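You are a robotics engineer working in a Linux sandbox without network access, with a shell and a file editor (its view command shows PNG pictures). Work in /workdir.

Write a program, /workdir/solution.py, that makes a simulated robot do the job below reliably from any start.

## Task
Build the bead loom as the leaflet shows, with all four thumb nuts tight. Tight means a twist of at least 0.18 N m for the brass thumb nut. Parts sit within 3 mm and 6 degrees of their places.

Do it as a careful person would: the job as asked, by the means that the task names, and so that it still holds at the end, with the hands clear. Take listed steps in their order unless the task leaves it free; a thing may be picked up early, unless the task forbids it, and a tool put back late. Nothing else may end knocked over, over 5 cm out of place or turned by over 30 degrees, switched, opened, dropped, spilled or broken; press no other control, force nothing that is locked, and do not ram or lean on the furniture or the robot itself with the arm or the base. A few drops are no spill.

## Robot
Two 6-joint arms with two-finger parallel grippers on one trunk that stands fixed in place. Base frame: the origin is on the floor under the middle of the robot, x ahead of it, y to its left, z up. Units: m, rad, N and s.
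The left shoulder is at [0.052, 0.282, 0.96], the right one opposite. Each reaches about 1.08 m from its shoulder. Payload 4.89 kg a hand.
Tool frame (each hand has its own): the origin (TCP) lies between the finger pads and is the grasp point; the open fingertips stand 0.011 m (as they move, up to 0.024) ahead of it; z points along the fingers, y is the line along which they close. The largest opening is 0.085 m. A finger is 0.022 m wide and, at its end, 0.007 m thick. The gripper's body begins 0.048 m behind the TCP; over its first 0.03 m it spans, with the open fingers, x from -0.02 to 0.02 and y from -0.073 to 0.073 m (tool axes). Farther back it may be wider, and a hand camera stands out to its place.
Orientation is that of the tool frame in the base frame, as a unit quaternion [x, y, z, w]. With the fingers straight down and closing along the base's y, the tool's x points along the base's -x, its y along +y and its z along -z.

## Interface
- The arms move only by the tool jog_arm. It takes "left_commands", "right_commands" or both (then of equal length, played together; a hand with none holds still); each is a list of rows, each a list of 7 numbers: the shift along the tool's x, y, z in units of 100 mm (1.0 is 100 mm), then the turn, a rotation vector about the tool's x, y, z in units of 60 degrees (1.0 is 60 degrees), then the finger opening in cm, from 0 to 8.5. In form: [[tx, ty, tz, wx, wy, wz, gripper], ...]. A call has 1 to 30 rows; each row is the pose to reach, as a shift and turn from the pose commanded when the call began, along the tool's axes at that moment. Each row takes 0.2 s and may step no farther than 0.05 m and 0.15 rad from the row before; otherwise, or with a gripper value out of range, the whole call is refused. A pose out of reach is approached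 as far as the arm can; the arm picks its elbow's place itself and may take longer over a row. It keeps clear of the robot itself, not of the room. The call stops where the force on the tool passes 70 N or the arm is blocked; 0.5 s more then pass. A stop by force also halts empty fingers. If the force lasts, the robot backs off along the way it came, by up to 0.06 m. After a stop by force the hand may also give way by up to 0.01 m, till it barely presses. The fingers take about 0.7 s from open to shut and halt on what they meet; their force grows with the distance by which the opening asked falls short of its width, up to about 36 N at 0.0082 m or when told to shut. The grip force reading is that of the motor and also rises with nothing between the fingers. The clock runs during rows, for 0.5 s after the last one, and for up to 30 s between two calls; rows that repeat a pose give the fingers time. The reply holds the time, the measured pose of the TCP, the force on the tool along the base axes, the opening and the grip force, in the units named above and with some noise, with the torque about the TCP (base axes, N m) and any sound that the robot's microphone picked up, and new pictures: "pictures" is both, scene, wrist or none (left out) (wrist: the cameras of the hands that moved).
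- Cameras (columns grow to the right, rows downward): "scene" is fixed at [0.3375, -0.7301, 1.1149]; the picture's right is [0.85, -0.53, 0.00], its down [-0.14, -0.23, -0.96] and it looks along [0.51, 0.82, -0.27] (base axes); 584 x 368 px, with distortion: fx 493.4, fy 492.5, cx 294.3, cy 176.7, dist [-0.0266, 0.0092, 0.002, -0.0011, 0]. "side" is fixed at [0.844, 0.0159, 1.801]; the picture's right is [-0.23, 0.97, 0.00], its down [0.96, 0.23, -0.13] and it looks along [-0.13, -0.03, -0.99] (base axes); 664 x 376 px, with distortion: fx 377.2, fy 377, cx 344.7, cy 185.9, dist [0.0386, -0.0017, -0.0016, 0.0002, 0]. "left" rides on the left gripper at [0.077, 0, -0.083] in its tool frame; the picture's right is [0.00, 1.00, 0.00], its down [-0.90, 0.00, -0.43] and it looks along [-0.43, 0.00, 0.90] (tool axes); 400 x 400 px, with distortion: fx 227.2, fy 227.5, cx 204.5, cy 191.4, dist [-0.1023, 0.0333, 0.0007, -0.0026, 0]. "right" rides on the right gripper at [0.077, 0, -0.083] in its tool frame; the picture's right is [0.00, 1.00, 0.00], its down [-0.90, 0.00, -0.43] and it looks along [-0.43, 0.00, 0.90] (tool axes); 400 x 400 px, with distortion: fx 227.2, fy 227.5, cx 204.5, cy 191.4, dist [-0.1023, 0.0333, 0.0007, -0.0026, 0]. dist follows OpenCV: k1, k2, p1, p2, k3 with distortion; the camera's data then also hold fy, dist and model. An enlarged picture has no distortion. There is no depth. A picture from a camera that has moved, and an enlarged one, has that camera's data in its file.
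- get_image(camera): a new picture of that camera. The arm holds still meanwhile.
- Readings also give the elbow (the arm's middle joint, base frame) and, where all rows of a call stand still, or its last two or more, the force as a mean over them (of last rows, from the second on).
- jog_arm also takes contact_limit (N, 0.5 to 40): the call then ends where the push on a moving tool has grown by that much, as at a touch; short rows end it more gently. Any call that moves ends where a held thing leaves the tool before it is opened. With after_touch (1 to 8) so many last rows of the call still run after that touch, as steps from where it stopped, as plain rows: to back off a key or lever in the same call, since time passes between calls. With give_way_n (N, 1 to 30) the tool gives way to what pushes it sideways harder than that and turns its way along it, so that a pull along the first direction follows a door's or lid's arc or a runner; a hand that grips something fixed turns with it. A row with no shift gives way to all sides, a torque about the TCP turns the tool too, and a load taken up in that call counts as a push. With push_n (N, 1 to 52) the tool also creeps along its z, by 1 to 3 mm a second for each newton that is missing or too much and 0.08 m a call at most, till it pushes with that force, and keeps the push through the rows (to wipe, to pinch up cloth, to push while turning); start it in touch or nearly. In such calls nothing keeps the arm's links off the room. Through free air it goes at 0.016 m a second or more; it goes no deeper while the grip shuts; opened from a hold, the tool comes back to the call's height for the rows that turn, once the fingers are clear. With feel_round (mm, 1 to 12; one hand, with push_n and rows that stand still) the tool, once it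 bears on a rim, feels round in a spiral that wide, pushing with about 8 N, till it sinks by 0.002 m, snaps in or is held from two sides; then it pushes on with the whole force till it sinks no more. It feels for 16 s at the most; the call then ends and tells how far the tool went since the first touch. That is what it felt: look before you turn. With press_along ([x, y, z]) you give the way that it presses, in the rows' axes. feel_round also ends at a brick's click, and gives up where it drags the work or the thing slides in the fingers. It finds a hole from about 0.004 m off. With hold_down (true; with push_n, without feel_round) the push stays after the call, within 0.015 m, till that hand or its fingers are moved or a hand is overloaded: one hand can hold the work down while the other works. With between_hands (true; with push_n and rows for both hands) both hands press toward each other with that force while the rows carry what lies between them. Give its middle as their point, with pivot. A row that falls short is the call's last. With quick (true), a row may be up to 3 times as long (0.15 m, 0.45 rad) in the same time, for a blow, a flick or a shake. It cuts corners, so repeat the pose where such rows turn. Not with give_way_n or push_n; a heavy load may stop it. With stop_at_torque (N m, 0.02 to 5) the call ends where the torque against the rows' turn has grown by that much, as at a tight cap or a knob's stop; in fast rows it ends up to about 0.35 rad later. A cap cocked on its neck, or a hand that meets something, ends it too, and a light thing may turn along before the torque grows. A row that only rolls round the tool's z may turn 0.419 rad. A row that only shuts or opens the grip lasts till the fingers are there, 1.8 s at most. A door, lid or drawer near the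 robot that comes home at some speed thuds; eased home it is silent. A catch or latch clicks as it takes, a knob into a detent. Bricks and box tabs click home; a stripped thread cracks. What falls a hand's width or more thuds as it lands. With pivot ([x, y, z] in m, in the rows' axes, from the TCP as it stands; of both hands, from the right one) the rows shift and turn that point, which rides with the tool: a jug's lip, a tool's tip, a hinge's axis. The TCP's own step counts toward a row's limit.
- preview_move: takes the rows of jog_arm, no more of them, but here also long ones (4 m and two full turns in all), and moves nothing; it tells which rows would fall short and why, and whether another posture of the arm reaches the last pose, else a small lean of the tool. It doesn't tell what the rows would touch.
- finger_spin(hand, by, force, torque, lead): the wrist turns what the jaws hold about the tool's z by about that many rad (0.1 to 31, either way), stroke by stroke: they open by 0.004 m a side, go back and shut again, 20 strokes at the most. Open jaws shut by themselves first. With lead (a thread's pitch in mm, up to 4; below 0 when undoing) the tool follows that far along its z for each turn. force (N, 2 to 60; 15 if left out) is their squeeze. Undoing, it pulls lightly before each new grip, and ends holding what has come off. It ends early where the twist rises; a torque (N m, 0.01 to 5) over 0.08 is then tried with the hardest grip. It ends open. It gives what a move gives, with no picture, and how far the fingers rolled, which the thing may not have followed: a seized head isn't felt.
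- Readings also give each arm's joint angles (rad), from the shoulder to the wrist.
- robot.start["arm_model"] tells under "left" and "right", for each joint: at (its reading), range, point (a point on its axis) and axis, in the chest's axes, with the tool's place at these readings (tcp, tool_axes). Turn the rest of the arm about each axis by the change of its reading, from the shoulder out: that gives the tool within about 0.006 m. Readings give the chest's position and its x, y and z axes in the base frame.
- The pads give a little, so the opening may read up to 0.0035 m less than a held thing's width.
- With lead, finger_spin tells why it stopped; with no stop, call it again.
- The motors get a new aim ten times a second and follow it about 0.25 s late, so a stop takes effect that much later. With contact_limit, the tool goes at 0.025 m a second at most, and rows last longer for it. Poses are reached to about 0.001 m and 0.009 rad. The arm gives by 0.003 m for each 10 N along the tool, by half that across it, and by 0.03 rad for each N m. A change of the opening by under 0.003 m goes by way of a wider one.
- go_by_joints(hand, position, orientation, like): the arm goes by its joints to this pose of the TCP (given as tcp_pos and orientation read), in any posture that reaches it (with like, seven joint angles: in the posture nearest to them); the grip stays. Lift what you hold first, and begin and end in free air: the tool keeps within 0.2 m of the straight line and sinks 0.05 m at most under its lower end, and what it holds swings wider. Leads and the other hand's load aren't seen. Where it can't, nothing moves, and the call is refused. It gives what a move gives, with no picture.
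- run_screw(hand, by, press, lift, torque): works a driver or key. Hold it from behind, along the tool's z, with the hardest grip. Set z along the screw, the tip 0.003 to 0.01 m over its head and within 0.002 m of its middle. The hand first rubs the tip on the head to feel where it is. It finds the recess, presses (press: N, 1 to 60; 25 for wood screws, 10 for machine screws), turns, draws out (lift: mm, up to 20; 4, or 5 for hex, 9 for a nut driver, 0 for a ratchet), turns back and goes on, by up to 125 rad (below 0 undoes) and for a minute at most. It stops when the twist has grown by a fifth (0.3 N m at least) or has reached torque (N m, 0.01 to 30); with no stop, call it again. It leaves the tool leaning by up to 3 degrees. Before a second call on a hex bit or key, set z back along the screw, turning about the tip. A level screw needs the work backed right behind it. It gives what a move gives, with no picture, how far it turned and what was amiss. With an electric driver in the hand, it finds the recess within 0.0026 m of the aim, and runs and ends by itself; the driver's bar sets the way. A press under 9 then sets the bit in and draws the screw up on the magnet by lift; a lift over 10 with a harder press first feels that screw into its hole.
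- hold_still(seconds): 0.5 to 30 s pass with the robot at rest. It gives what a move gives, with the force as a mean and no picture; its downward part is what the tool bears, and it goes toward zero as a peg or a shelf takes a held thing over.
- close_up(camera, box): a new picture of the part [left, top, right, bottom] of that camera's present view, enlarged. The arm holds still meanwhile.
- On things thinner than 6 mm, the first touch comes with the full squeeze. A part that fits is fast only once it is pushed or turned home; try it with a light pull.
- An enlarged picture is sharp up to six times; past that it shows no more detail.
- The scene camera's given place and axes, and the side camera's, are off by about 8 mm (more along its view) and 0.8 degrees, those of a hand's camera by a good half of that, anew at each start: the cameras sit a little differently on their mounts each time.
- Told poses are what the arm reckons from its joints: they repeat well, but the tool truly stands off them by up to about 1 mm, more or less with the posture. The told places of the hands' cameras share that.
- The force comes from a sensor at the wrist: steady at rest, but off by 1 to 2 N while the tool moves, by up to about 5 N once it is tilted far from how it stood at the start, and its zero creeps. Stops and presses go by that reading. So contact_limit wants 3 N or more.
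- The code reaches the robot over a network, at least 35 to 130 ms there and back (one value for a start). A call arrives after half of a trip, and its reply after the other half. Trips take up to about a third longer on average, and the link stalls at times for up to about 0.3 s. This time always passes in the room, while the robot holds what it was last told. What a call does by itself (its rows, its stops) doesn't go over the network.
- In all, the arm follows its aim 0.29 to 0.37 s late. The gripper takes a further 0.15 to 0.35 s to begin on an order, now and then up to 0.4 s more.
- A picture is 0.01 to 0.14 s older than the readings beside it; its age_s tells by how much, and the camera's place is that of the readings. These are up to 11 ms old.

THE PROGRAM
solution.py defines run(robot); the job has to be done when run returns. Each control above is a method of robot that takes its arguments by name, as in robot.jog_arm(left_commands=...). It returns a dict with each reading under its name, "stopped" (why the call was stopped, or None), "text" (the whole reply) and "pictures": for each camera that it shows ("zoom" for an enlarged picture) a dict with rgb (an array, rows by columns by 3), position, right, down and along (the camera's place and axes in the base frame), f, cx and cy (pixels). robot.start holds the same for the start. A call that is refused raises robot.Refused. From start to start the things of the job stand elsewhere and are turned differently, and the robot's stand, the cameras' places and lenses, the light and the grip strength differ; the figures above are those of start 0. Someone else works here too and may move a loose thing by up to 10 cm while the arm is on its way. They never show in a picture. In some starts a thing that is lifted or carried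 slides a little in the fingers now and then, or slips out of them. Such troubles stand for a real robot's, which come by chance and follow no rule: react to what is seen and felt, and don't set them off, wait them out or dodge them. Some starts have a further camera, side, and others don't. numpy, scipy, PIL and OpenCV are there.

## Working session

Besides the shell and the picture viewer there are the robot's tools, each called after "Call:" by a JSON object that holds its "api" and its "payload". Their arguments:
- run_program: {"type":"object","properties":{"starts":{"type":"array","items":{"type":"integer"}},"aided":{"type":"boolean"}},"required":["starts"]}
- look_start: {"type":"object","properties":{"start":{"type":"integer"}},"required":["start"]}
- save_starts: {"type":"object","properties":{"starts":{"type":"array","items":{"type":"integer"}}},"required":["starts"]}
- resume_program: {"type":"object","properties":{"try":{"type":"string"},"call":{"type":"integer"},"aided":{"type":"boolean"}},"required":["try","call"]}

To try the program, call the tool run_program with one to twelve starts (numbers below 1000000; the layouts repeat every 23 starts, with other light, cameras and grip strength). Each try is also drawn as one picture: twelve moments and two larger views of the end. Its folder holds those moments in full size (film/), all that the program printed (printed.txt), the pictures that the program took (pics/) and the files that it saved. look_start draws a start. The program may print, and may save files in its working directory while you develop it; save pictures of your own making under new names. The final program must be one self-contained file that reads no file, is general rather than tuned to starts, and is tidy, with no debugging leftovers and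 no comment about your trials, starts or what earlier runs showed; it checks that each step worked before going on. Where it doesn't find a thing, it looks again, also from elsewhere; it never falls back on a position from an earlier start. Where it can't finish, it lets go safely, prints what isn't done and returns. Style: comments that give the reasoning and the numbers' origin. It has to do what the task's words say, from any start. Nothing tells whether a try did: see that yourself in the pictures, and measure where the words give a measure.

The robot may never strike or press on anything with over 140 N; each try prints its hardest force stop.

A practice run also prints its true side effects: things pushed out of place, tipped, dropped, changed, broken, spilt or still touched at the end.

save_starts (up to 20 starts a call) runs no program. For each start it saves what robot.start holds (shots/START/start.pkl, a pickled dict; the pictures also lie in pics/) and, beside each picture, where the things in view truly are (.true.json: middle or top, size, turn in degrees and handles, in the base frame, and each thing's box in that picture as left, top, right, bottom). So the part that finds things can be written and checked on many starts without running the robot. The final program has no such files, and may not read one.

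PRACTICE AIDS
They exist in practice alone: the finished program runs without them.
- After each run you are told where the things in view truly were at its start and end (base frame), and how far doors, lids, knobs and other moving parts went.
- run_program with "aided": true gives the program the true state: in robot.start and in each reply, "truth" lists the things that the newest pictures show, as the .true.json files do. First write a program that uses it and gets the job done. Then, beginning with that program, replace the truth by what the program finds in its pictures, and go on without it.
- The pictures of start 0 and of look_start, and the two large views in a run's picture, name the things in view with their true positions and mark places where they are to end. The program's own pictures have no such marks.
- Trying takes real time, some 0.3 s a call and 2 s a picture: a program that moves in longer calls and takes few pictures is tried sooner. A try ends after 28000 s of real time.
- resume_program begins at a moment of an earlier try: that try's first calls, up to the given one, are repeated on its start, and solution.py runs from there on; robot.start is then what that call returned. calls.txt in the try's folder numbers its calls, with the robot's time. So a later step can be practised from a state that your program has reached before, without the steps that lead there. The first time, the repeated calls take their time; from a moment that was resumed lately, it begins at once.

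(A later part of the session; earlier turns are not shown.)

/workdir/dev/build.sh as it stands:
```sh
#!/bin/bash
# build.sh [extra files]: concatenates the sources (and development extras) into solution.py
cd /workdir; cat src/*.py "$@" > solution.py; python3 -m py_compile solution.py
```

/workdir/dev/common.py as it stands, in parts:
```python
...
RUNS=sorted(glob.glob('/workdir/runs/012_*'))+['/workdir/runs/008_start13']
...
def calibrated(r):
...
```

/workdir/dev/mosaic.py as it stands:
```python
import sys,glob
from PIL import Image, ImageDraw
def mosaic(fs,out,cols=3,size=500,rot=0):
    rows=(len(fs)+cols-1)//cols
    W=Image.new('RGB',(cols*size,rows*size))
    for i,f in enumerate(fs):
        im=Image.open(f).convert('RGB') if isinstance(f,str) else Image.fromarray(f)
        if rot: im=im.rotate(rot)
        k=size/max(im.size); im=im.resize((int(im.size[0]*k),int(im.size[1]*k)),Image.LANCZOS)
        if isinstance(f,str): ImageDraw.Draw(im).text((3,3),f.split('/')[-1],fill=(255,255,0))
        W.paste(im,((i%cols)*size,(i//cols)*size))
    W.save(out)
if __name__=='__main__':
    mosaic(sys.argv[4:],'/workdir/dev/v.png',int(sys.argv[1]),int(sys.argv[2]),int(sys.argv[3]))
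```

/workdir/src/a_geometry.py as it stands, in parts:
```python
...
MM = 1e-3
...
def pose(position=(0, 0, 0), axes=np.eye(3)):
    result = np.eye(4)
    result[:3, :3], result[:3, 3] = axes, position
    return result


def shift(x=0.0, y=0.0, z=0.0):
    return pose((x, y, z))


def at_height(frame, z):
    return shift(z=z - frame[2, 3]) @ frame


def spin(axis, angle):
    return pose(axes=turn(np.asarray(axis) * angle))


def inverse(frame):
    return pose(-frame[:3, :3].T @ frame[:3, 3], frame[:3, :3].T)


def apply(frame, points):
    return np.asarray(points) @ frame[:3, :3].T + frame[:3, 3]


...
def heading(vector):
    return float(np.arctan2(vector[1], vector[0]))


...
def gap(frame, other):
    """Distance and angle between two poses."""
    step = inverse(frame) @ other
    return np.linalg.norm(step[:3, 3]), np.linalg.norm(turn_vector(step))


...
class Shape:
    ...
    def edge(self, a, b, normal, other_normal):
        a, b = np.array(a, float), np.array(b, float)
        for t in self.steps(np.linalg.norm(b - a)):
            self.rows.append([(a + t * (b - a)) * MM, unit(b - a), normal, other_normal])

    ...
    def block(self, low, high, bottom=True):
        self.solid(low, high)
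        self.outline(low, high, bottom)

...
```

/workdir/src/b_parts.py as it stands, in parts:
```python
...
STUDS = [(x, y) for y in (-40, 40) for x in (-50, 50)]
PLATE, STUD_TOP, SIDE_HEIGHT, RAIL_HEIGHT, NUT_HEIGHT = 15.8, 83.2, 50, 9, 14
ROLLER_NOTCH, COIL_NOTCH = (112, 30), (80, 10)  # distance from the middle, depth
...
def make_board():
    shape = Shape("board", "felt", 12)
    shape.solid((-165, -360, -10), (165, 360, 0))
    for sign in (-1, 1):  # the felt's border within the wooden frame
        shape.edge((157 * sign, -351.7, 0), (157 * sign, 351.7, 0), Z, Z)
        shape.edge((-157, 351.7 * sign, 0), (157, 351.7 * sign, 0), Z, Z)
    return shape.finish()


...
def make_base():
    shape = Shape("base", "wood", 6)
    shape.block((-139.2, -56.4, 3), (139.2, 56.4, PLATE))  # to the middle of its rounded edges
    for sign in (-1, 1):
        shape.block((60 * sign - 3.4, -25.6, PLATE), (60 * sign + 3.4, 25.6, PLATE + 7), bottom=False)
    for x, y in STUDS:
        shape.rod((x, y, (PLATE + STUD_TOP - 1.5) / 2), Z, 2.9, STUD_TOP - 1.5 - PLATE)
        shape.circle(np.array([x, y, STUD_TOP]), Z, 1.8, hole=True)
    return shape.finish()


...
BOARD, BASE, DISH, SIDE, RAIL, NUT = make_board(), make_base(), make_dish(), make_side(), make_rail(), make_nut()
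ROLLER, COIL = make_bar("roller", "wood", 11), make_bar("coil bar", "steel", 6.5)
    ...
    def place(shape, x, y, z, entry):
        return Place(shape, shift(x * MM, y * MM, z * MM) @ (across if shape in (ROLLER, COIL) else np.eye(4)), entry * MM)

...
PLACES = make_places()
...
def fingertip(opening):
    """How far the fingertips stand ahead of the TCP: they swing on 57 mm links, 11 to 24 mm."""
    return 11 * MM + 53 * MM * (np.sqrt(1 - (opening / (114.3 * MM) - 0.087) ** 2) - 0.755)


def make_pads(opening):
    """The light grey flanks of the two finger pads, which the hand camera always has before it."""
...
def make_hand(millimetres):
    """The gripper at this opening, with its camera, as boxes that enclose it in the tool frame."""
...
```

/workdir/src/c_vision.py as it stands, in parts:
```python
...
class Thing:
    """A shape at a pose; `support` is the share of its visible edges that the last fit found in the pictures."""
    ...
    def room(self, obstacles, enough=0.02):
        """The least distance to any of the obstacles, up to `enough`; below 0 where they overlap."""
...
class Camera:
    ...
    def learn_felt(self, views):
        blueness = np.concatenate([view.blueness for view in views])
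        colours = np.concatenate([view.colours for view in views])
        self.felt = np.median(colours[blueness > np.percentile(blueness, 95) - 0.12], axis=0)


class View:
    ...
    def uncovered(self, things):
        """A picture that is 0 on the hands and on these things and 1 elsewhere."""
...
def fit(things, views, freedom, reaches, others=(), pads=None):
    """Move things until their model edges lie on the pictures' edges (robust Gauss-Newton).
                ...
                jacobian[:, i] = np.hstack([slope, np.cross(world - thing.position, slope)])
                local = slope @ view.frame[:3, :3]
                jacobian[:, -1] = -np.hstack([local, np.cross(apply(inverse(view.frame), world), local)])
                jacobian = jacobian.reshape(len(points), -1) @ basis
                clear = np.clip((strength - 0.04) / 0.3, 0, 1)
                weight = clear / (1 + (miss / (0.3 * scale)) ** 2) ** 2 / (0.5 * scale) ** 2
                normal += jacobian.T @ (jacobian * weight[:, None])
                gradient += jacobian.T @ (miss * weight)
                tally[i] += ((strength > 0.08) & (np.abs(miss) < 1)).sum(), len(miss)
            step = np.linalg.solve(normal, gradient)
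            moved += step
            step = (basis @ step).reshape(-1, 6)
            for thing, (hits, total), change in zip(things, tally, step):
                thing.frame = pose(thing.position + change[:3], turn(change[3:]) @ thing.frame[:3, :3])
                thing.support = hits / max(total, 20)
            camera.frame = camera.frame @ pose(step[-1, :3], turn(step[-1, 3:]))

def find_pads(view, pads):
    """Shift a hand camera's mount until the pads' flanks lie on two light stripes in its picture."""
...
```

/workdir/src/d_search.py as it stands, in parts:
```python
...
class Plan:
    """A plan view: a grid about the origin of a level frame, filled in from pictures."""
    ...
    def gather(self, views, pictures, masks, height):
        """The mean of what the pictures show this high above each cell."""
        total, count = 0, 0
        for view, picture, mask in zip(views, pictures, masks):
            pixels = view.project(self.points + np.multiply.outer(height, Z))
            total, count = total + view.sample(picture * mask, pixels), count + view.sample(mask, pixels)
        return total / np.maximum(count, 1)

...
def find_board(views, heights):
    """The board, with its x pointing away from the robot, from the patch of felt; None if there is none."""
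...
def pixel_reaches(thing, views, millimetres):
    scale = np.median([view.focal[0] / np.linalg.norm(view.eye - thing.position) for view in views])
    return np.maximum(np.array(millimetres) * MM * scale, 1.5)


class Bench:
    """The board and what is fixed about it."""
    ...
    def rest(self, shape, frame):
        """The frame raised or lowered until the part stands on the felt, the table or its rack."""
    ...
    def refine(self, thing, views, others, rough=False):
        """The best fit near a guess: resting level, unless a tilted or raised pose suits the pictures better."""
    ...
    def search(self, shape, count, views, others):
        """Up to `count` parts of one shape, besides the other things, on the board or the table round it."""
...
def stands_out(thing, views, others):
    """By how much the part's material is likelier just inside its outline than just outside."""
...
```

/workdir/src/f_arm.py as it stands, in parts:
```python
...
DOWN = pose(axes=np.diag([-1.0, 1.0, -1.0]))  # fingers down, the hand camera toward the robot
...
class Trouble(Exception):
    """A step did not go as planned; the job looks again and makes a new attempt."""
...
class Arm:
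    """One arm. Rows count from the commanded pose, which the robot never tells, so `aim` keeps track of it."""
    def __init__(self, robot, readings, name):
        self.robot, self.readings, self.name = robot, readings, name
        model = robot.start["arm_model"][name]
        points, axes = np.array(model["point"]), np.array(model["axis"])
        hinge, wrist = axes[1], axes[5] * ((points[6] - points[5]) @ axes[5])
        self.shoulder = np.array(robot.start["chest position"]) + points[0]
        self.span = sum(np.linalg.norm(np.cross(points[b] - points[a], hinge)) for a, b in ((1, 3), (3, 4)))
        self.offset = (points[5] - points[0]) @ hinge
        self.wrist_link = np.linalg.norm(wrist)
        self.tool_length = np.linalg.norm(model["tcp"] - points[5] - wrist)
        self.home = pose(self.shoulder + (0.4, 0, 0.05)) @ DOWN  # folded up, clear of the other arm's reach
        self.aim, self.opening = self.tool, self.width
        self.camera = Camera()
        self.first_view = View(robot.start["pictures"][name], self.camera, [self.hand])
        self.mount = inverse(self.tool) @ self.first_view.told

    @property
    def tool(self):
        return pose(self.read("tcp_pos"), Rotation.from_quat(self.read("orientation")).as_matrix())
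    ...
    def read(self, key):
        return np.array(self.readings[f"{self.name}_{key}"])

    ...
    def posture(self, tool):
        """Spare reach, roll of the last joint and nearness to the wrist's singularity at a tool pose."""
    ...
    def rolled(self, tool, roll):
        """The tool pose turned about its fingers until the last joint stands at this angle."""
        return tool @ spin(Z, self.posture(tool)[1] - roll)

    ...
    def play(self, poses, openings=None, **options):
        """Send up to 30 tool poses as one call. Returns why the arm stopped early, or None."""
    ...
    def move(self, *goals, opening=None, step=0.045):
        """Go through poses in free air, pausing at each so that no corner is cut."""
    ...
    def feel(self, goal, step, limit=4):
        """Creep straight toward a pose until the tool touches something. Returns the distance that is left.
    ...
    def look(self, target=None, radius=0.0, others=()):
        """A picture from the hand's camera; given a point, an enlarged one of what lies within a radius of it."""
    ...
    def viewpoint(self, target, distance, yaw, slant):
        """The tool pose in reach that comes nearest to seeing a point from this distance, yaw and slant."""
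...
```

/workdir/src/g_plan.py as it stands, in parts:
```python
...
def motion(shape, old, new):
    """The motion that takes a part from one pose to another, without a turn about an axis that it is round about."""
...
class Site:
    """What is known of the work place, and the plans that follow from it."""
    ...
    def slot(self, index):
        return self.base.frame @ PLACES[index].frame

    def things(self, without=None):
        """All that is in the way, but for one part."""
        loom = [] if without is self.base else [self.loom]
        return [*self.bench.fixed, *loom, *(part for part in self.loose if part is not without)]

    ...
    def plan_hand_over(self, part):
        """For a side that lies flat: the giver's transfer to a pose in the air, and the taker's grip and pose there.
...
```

```bash
cd /workdir; python3 - <<'E'
p='src/b_parts.py'; s=open(p).read()
s=s.replace("PLATE, STUD_TOP, SIDE_HEIGHT, RAIL_HEIGHT, NUT_HEIGHT = 15.8,","PLATE, STUD_TOP, SIDE_HEIGHT, RAIL_HEIGHT, NUT_HEIGHT = 17,")
s=s.replace("""        shape.edge((157 * sign, -351.7, 0), (157 * sign, 351.7, 0), Z, Z)
        shape.edge((-157, 351.7 * sign, 0), (157, 351.7 * sign, 0), Z, Z)""","""        shape.edge((157 * sign, -351.7, -0.7), (157 * sign, 351.7, -0.7), Z, Z)
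        shape.edge((-157, 351.7 * sign, -0.7), (157, 351.7 * sign, -0.7), Z, Z)""")
s=s.replace("shape.block((-139.2, -56.4, 3), (139.2, 56.4, PLATE))","shape.block((-139.2, -56.4, 3), (139.2, 56.4, PLATE - 1.2))")
s=s.replace("(60 * sign + 3.4, 25.6, PLATE + 7)","(60 * sign + 3.4, 25.6, PLATE + 6)")
open(p,'w').write(s)
p='src/c_vision.py'; s=open(p).read()
s=s.replace("((strength > 0.08) & (np.abs(miss) < 1)).sum()","((strength > 0.08) & (np.abs(miss) < scale / 1.5)).sum()")
open(p,'w').write(s)
p='src/f_arm.py'; s=open(p).read()
s=s.replace("""        self.mount = inverse(self.tool) @ self.first_view.told
""","""        self.mount = inverse(self.tool) @ self.first_view.told
        self.pads = self.first_view, Thing(make_pads(self.width), self.tool)
        find_pads(*self.pads)
""")
open(p,'w').write(s)
E
cat > src/h_job.py <<'E'


# ---------------------------------------------------------------- the job
# For each half of the board: the point looked at, the camera's distance, its yaw and its slant.
VIEWPOINTS = [((-0.02, 0.36), 0.33, 0.0, 0.35), ((0.0, 0.24), 0.3, 0.8, 0.25), ((-0.02, 0.19), 0.33, 0.0, 0.35),
              ((-0.02, 0.02), 0.33, 0.0, 0.35), ((0.0, 0.1), 0.3, -1.0, 0.3)]
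TABLE_HEIGHTS = np.arange(0.69, 0.82, 0.015)
ZOOM = {NUT: 0.04, ROLLER: 0.07, COIL: 0.07, DISH: 0.085}  # radius of the enlarged picture of a part
SEATED = 2.3 * MM  # half of the 5 mm by which a rail stands high when it hangs on the studs' shoulders
PITCH = 1 * MM
STROKE = 5.7  # rad: the last joint's travel from +2.85 to -2.85
TIGHT = 0.27  # N m: half as much again as is asked for
TROUBLES = 14  # attempts that may go wrong before the job is given up


class Job:
    def __init__(self, robot):
        readings = dict(robot.start)
        self.robot, self.arms = robot, [Arm(robot, readings, name) for name in ("left", "right")]
        self.site, self.surveys, self.tight = None, 0, set()
        self.held = {}  # for each arm that holds a part, its transfer

    # ------------------------------------------------------------ looking
    def find_bench(self):
        """Find the board roughly in the first pictures, then survey it and fit it with the cameras' mounts."""
        hands = [arm.hand for arm in self.arms]
        views = [View(picture, None, hands) for picture in self.robot.start["pictures"].values()]
        board = find_board(views, TABLE_HEIGHTS)
        for bearing, arm in itertools.product((0.0, 0.6, 1.2), self.arms):
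            yaw = bearing * np.sign(arm.shoulder[1])
            tool = arm.viewpoint(at_height(spin(Z, yaw) @ shift(0.75), 0.75)[:3, 3], 0.55, yaw, 0.5)
            if board is None and tool is not None:
                self.make_way(arm)
                arm.move(tool)
                views.append(arm.look())
                board = find_board(views, TABLE_HEIGHTS)
        if board is None:
            raise Trouble("the board was not found")
        views = self.survey(board.frame)
        board = find_board(views, TABLE_HEIGHTS) or board
        frames = []
        for arm in self.arms:
            if own := [view for view in views if view.camera is arm.camera]:
                fit([board], own, FREE * [3, 3, 3, 0, 0, 0.5], (18, 10, 6, 3, 2), pads=arm.pads)
                arm.camera.learn_felt(own)
                frames.append(board.frame)
        if board.support < 0.4:
            raise Trouble("the board's edges were not found")
        self.site = Site(Bench(pose(np.mean(frames, axis=0)[:3, 3], board.frame[:3, :3])), self.arms)
        return views

    def survey(self, board):
        """Pictures of the whole board. Each survey looks from other angles, in case of glare or a hidden part."""
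        twist = (0, 0.35, -0.35)[self.surveys % 3]
        self.surveys += 1
        views = []
        for side in (1, -1):
            arm = max(self.arms, key=lambda arm: arm.posture(board @ shift(0, 0.3 * side, 0.15) @ DOWN)[0])
            self.make_way(arm)
            for (x, y), distance, yaw, slant in VIEWPOINTS:
                tool = arm.viewpoint(apply(board, (x, y * side, 0)), distance,
                                     heading(board[:, 0]) + side * (yaw + twist), slant + abs(twist) / 3)
                if tool is not None:
                    arm.move(self.raised(arm), tool)
                    views.append(arm.look())
        return views

    def take_stock(self, views):
        """Find the base and every part that is not yet in the loom, looking again while some are missing."""
        site = self.site
        for attempt in range(3):
            if attempt or not views:
                views = [*views, *self.survey(site.bench.frame)]
            site.loose = []
            if not self.find_base(views):
                continue
            shape = PLACES[min(len(site.filled), len(PLACES) - 1)].shape
            for index in self.open_places(shape):  # a part that slips out over its place can drop into it
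                if self.sits_in(index, views) > 0.45:
                    site.filled += (index,)
            for shape in (SIDE, DISH, RAIL, ROLLER, COIL, NUT):
                if count := len(self.open_places(shape)):
                    site.loose += site.bench.search(shape, count, views, [site.loom, *site.loose])
            if len(site.loose) + len(site.filled) == len(PLACES):
                return
        if site.base is None:
            raise Trouble("the base was not found")

    def find_base(self, views):
        site = self.site
        if site.base is not None and self.refit_loom(views) > 0.55:
            return True
        for base in site.bench.search(BASE, 1, views, []):
            if site.base is not None and base.frame[:3, 0] @ site.base.frame[:3, 0] < 0:
                base.frame = base.frame @ spin(Z, np.pi)
            site.base = base
            return self.refit_loom(views) > 0.4
        return False

    def refit_loom(self, views, others=()):
        """Follow the loom, which is light and shifts by a mm or two as it is worked on. Returns the support."""
        loom = self.site.loom
        fit([loom], views, LEVEL / 2, pixel_reaches(loom, views, (4, 2, 1, 0.6)), [*others, *self.site.loose])
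        if loom.support > 0.4:
            self.site.base.frame = loom.frame
        return loom.support

    def open_places(self, shape):
        return [index for index, place in enumerate(PLACES) if place.shape is shape and index not in self.site.filled]

    def sits_in(self, index, views):
        """How well, from 0 to 1, the pictures show a part in this place; a nut may stand anywhere on its stud."""
        site, shape = self.site, PLACES[index].shape
        part, others = Thing(shape, site.slot(index)), [site.loom]
        freedom = np.array([2, 2, 4 if shape is NUT else 1.5, 0, 0, 20]) * MM
        fit([part], views, freedom, pixel_reaches(part, views, (3, 2, 1, 0.6)), others)
        return part.support * np.sqrt(stands_out(part, views, others))

    # ------------------------------------------------------------ moving
    def raised(self, arm, tool=None):
        """A tool pose, or the present one, raised to travel height with whatever the arm holds."""
        tool, held = arm.aim if tool is None else tool, self.held.get(arm)
        if self.site is None:
            return tool
        return self.site.raised(tool, *((held.part.shape, held.grip) if held else ()))

    def travel(self, arm, goal, opening=None):
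        self.make_way(arm)
        arm.move(self.raised(arm), self.raised(arm, goal), goal, opening=opening)

    def send_home(self, arm):
        if gap(arm.aim, arm.home)[0] > 0.01:
            arm.move(self.raised(arm), arm.home)

    def make_way(self, arm):
        self.send_home(self.arms[arm is self.arms[0]])

    def check_hold(self, arm):
        held = self.held[arm]
        if abs(arm.width - held.grip.width) > 2.5 * MM:
            raise Trouble(f"the {held.part.shape.name} is not between the fingers")

    def take(self, transfer, pick):
        """Feel the last way to a part and grip it."""
        arm, part, grip = transfer[:3]
        if arm.feel(pick, 4 * MM) > 2.5 * MM:
            raise Trouble(f"the fingers touched something on their way to the {part.shape.name}")
        x, _, z = (inverse(pick) @ arm.tool)[:3, 3]  # the pads centre the part only along the closing axis
        self.held[arm] = transfer._replace(grip=grip._replace(frame=grip.frame @ shift(x, 0, z)))
        arm.grip(0)
        self.check_hold(arm)

    def fetch(self, transfer):
        """Look at a part from just above, take it and lift it clear. False if it lies otherwise than planned for."""
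        arm, part, grip, pick, _ = transfer
        shape, site = part.shape, self.site
        depth = apply(part.frame, shape.corners)[:, 2].max() - apply(pick, fingertip(grip.opening) * Z)[2]
        self.travel(arm, pick @ shift(z=-depth - 20 * MM), grip.opening)
        view = arm.look(part.position, ZOOM[shape]) if shape in ZOOM else arm.look()
        seen = site.bench.refine(part, [view], [thing for thing in site.things(part) if thing not in site.bench.fixed])
        if seen.support < 0.35:
            raise Trouble(f"the {shape.name} is no longer where it was")
        change = motion(shape, part.frame, seen.frame)
        distance, angle = gap(part.frame, change @ part.frame)
        part.frame = seen.frame
        if distance > 6 * MM or angle > 0.1:
            return False
        arm.move(change @ pick @ shift(z=-depth - 5 * MM))
        self.take(transfer, change @ pick)
        arm.move(shift(z=12 * MM) @ arm.aim, step=0.008)  # slowly, off its pegs or out of its cradle
        self.check_hold(arm)
        return True

    def let_go(self, arm):
        held = self.held.pop(arm)
        arm.grip(held.grip.width + RELEASE)
        arm.move(self.raised(arm))

    def set_down(self, arm, drop):
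        """Put what an arm holds on a level spot."""
        _, part, grip, _, _ = self.held[arm]
        if part.shape is BASE:  # kept low all the way, as it hangs by one stud
            arm.move(at_height(drop, arm.aim[2, 3]), step=0.02)
        else:
            self.travel(arm, shift(z=15 * MM) @ drop)
        arm.feel(shift(z=-4 * MM) @ drop, 2 * MM)
        self.check_hold(arm)
        frame = arm.tool @ inverse(grip.frame)
        self.let_go(arm)
        frame = self.site.bench.rest(part.shape, pose(frame[:3, 3], self.site.bench.frame[:3, :3] @ levelled_axes(
            part.shape, self.site.bench.frame[:3, :3].T @ frame[:3, :3])))
        part.frame = frame

    def shift_part(self, transfer):
        if self.fetch(transfer):
            self.set_down(transfer.arm, transfer.drop)
E
echo
```

```text
(no output)
```

```bash
cd /workdir; mv src/h_job.py dev/h_job_draft.py; cat > dev/x_test1.py <<'E'
def run(robot):
    np.set_printoptions(precision=4,suppress=True)
    readings=dict(robot.start)
    L,R=arms=[Arm(robot,readings,h) for h in('left','right')]
    for a in arms: a.move(a.home)
    a=L; a.move(a.rolled(a.aim,2.85)); print('roll',a.read('joint angles')[-1])
    for e in (0.001,0.003):
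        start=a.aim; axis=pose(start[:3,3]+[e,0,0])
        ps=[shift(z=-0.002*t)@axis@spin(Z,-5.7*t)@inverse(axis)@start for t in np.arange(1,15)/14]
        try: print(e,a.play(ps,stop_at_torque=0.12),a.read('joint angles')[-1],readings['t']); a.play(ps[-2::-1]+[start]); print(a.read('joint angles')[-1],readings['t'],gap(a.aim,a.tool))
        except Trouble as t: print(e,t)
    a.move(a.home)
    site=Site(Bench(pose([0.81,0.025,0.85])),arms); site.base=Thing(BASE,site.bench.frame@spin(Z,np.pi/2))
    for roll in(1,-1):
        part=Thing(SIDE,site.bench.frame@shift(0,0.4,-0.002)@spin(X,roll*np.pi/2)); site.loose=[part]
        g,t=site.plan_hand_over(part)
        print(g.arm.name,g.drop[:3,3],t.pick[:3,3],g.arm.posture(g.drop),t.arm.posture(t.pick),Thing(make_hand(50),g.drop).room([Thing(make_hand(40),t.pick)],0.1))
        try:
            g.arm.move(g.drop,opening=0.05); t.arm.move(t.pick@shift(z=-0.12),t.pick@shift(z=-0.045),opening=0.04)
            print(t.arm.feel(t.pick,0.004),readings['stopped'],gap(t.arm.tool,t.pick),gap(g.arm.tool,g.drop),t.arm.read('contact_force'))
            robot.get_image(camera='scene'); t.arm.look(); g.arm.look()
            g.arm.move(g.aim if 0 else g.arm.aim@shift(z=-0.08),g.arm.home); t.arm.move(t.arm.home)
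        except Trouble as e: print(e,readings['text'][:600])
E
dev/build.sh dev/x_test1.py
```

```text
(no output)
```

Call:
{"api": "run_program", "payload": {"starts": [0]}}

```text
start 0: the program ran to its end; ended at 92 s after 28 calls; force stops 0; side effects: none; picture: runs/013_start0/film.png
truly, at the start (base frame, m): bead loom base middle [0.875, 0.025, 0.792], turned -90.0 degrees; teal bead dish middle [0.698, 0.022, 0.759], turned 77.0 degrees; notched loom side middle [0.81, 0.215, 0.775], turned 0.0 degrees; loom cap rail middle [0.81, -0.165, 0.762], turned 0.0 degrees; warp roller middle [0.885, 0.334, 0.766], turned -90.0 degrees; coil bar middle [0.885, -0.281, 0.766], turned -90.0 degrees; notched loom side middle [0.81, 0.27, 0.775], turned 0.0 degrees; loom cap rail middle [0.81, -0.215, 0.762], turned 0.0 degrees; warp roller middle [0.75, 0.334, 0.766], turned -90.0 degrees; coil bar middle [0.75, -0.281, 0.766], turned -90.0 degrees; brass thumb nut middle [0.769, -0.048, 0.757], turned -61.0 degrees; brass thumb nut middle [0.635, -0.098, 0.749], turned -35.0 degrees; brass thumb nut middle [0.748, -0.11, 0.757], turned 47.0 degrees; brass thumb nut middle [0.63, -0.033, 0.747], turned 70.0 degrees; blue bead board middle [0.81, 0.025, 0.753], turned -90.0 degrees
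truly, at the end (base frame, m): bead loom base middle [0.875, 0.025, 0.792], turned -90.0 degrees; teal bead dish middle [0.698, 0.022, 0.759], turned 77.0 degrees; notched loom side middle [0.81, 0.215, 0.775], turned 0.0 degrees; loom cap rail middle [0.81, -0.165, 0.762], turned 0.0 degrees; warp roller middle [0.885, 0.334, 0.766], turned -90.0 degrees; coil bar middle [0.885, -0.281, 0.766], turned -90.0 degrees; notched loom side middle [0.81, 0.27, 0.775], turned 0.0 degrees; loom cap rail middle [0.81, -0.215, 0.762], turned 0.0 degrees; warp roller middle [0.75, 0.334, 0.766], turned -90.0 degrees; coil bar middle [0.75, -0.281, 0.766], turned -90.0 degrees; brass thumb nut middle [0.769, -0.048, 0.757], turned -61.0 degrees; brass thumb nut middle [0.635, -0.098, 0.749], turned -35.0 degrees; brass thumb nut middle [0.748, -0.11, 0.757], turned 47.0 degrees; brass thumb nut middle [0.63, -0.033, 0.747], turned 70.0 degrees
roll 2.85
0.001 None -2.854 14.9
2.852 18.5 (np.float64(0.0005539386247590535), np.float64(0.0017338764791328728))
0.003 None -2.85 22.0
2.857 25.5 (np.float64(0.0007581873119488253), np.float64(0.005605131196114134))
left [0.7546 0.0383 1.0018] [0.6906 0.0074 1.0069] (np.float64(0.1769539929518512), np.float64(0.20373295365185784), np.float64(0.6996800355714404)) (np.float64(0.20805193437220715), np.float64(-0.21185212587217453), np.float64(0.699068413254271)) 0.02500000000000018
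0.0 None (np.float64(0.0008291787917902142), np.float64(0.0035584273896427984)) (np.float64(0.0011378476678384703), np.float64(0.0045833221265943495)) [ 2.   1.  -0.1]
left [0.6646 0.0352 1.0018] [0.7306 0.0088 1.0069] (np.float64(0.2586036895761965), np.float64(-2.9088778969124554), np.float64(0.697381073878397)) (np.float64(0.17153942111216514), np.float64(2.941435406164037), np.float64(0.6999414517973409)) 0.025000000000000067
0.0 None (np.float64(0.0008784910347467697), np.float64(0.004704155427273276)) (np.float64(0.000705875053601792), np.float64(0.0031929928721059985)) [1.6 0.8 1.1]
```

```bash
cd /workdir; ls runs/013_start0/pics | head -30; python3 dev/mosaic.py 3 580 0 $(ls runs/013_start0/pics/*.png | grep -v 000_)
```

```text
000_left.json
000_left.png
000_right.json
000_right.png
000_scene.json
000_scene.png
000_side.json
000_side.png
017_scene.json
017_scene.png
018_right.json
018_right.png
019_left.json
019_left.png
031_scene.json
031_scene.png
032_right.json
032_right.png
033_left.json
033_left.png
```

View /workdir/dev/v.png

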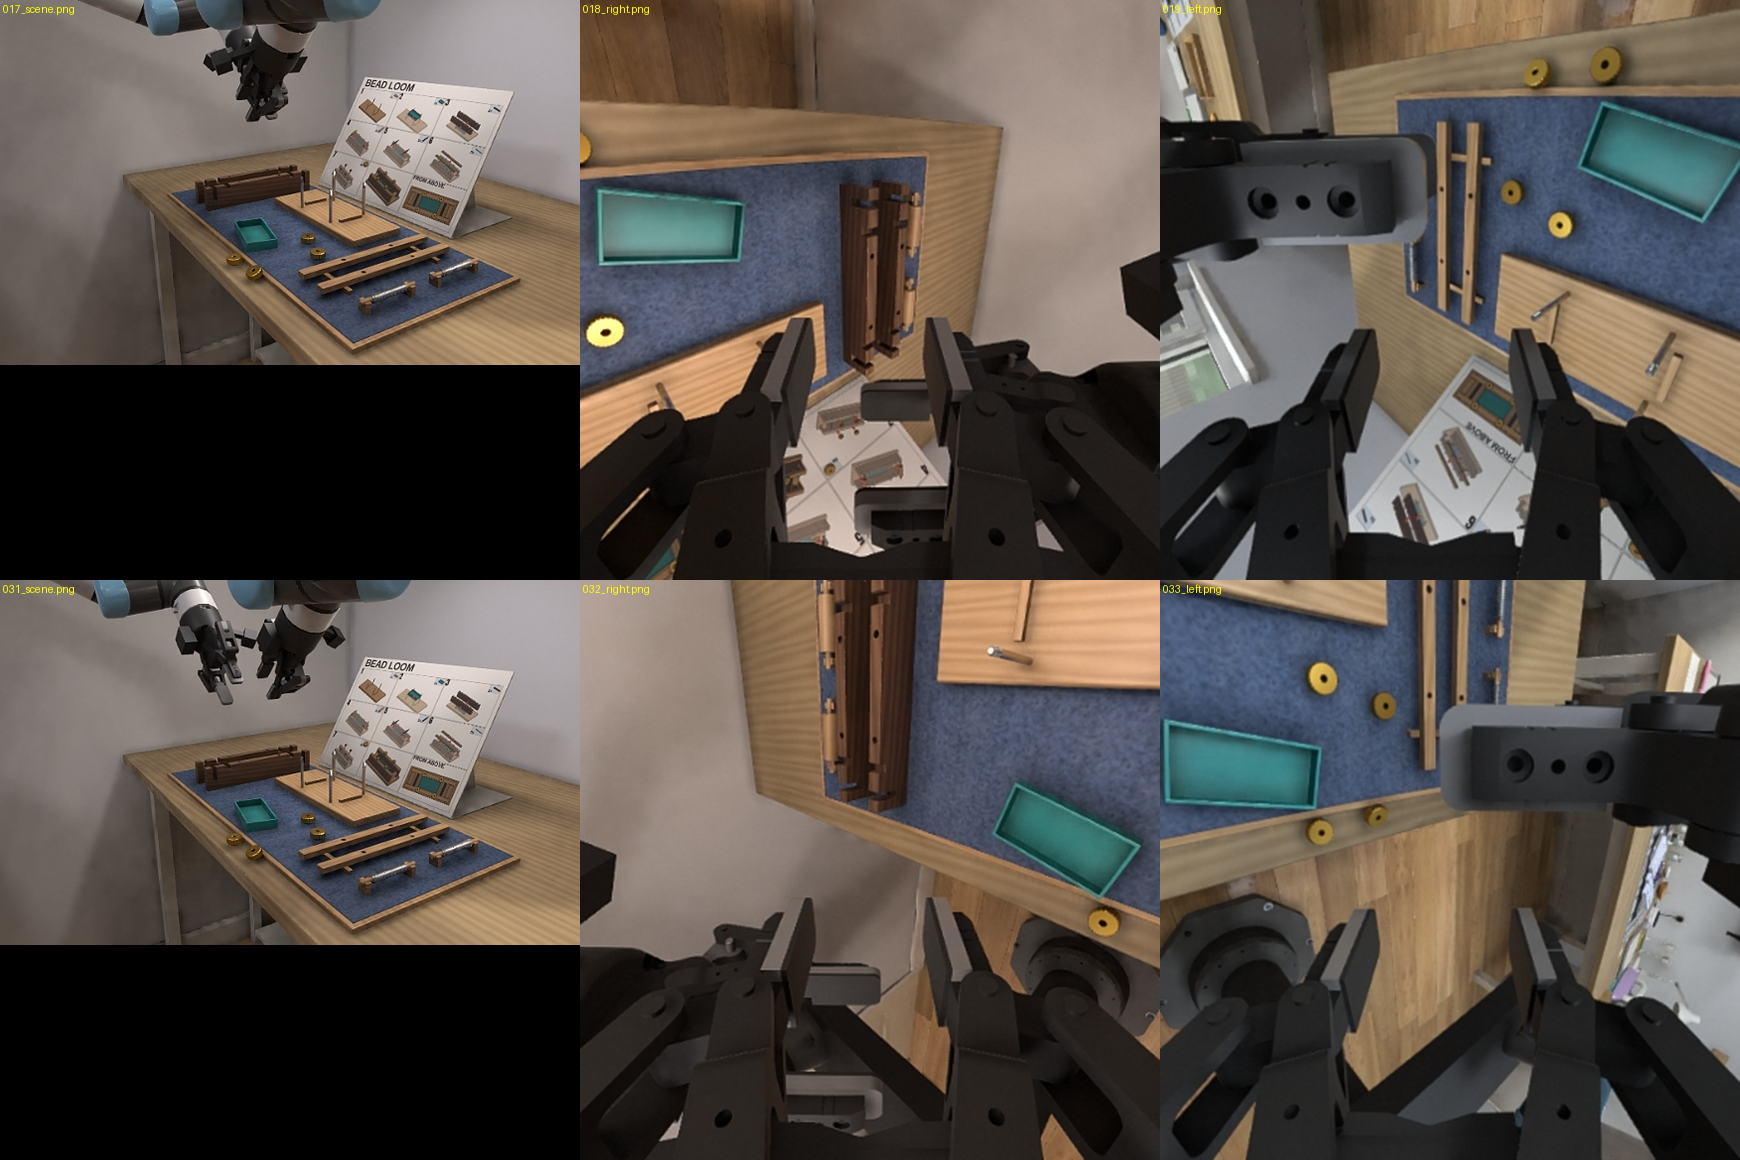

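```bash
cd /workdir/dev; cat > t19.py <<'E'
from common import *
ims=[]
for r in RUNS:
    V,b,T,S=calibrated(r)
    P=Plan(b.frame@shift(z=-0.01),(0.3,0.75),0.003)
    im=np.stack([P.gather(V,[np.ascontiguousarray(v.image[...,c]) for v in V],[v.uncovered([]) for v in V],0.0) for c in range(3)],-1).astype(np.uint8).copy()
    for y in(-0.5,-0.45,0.45,0.5): cv2.line(im,(0,int((y+0.75)/0.003)),(30,int((y+0.75)/0.003)),(255,0,0))
    cv2.line(im,(int((0.3-0.2)/0.003),200),(int((0.3-0.2)/0.003),300),(255,0,0))
    ims.append(im[::-1])
cv2.imwrite('v.png',np.hstack(ims)[...,::-1])
E
python3 t19.py
```

```text
(no output)
```

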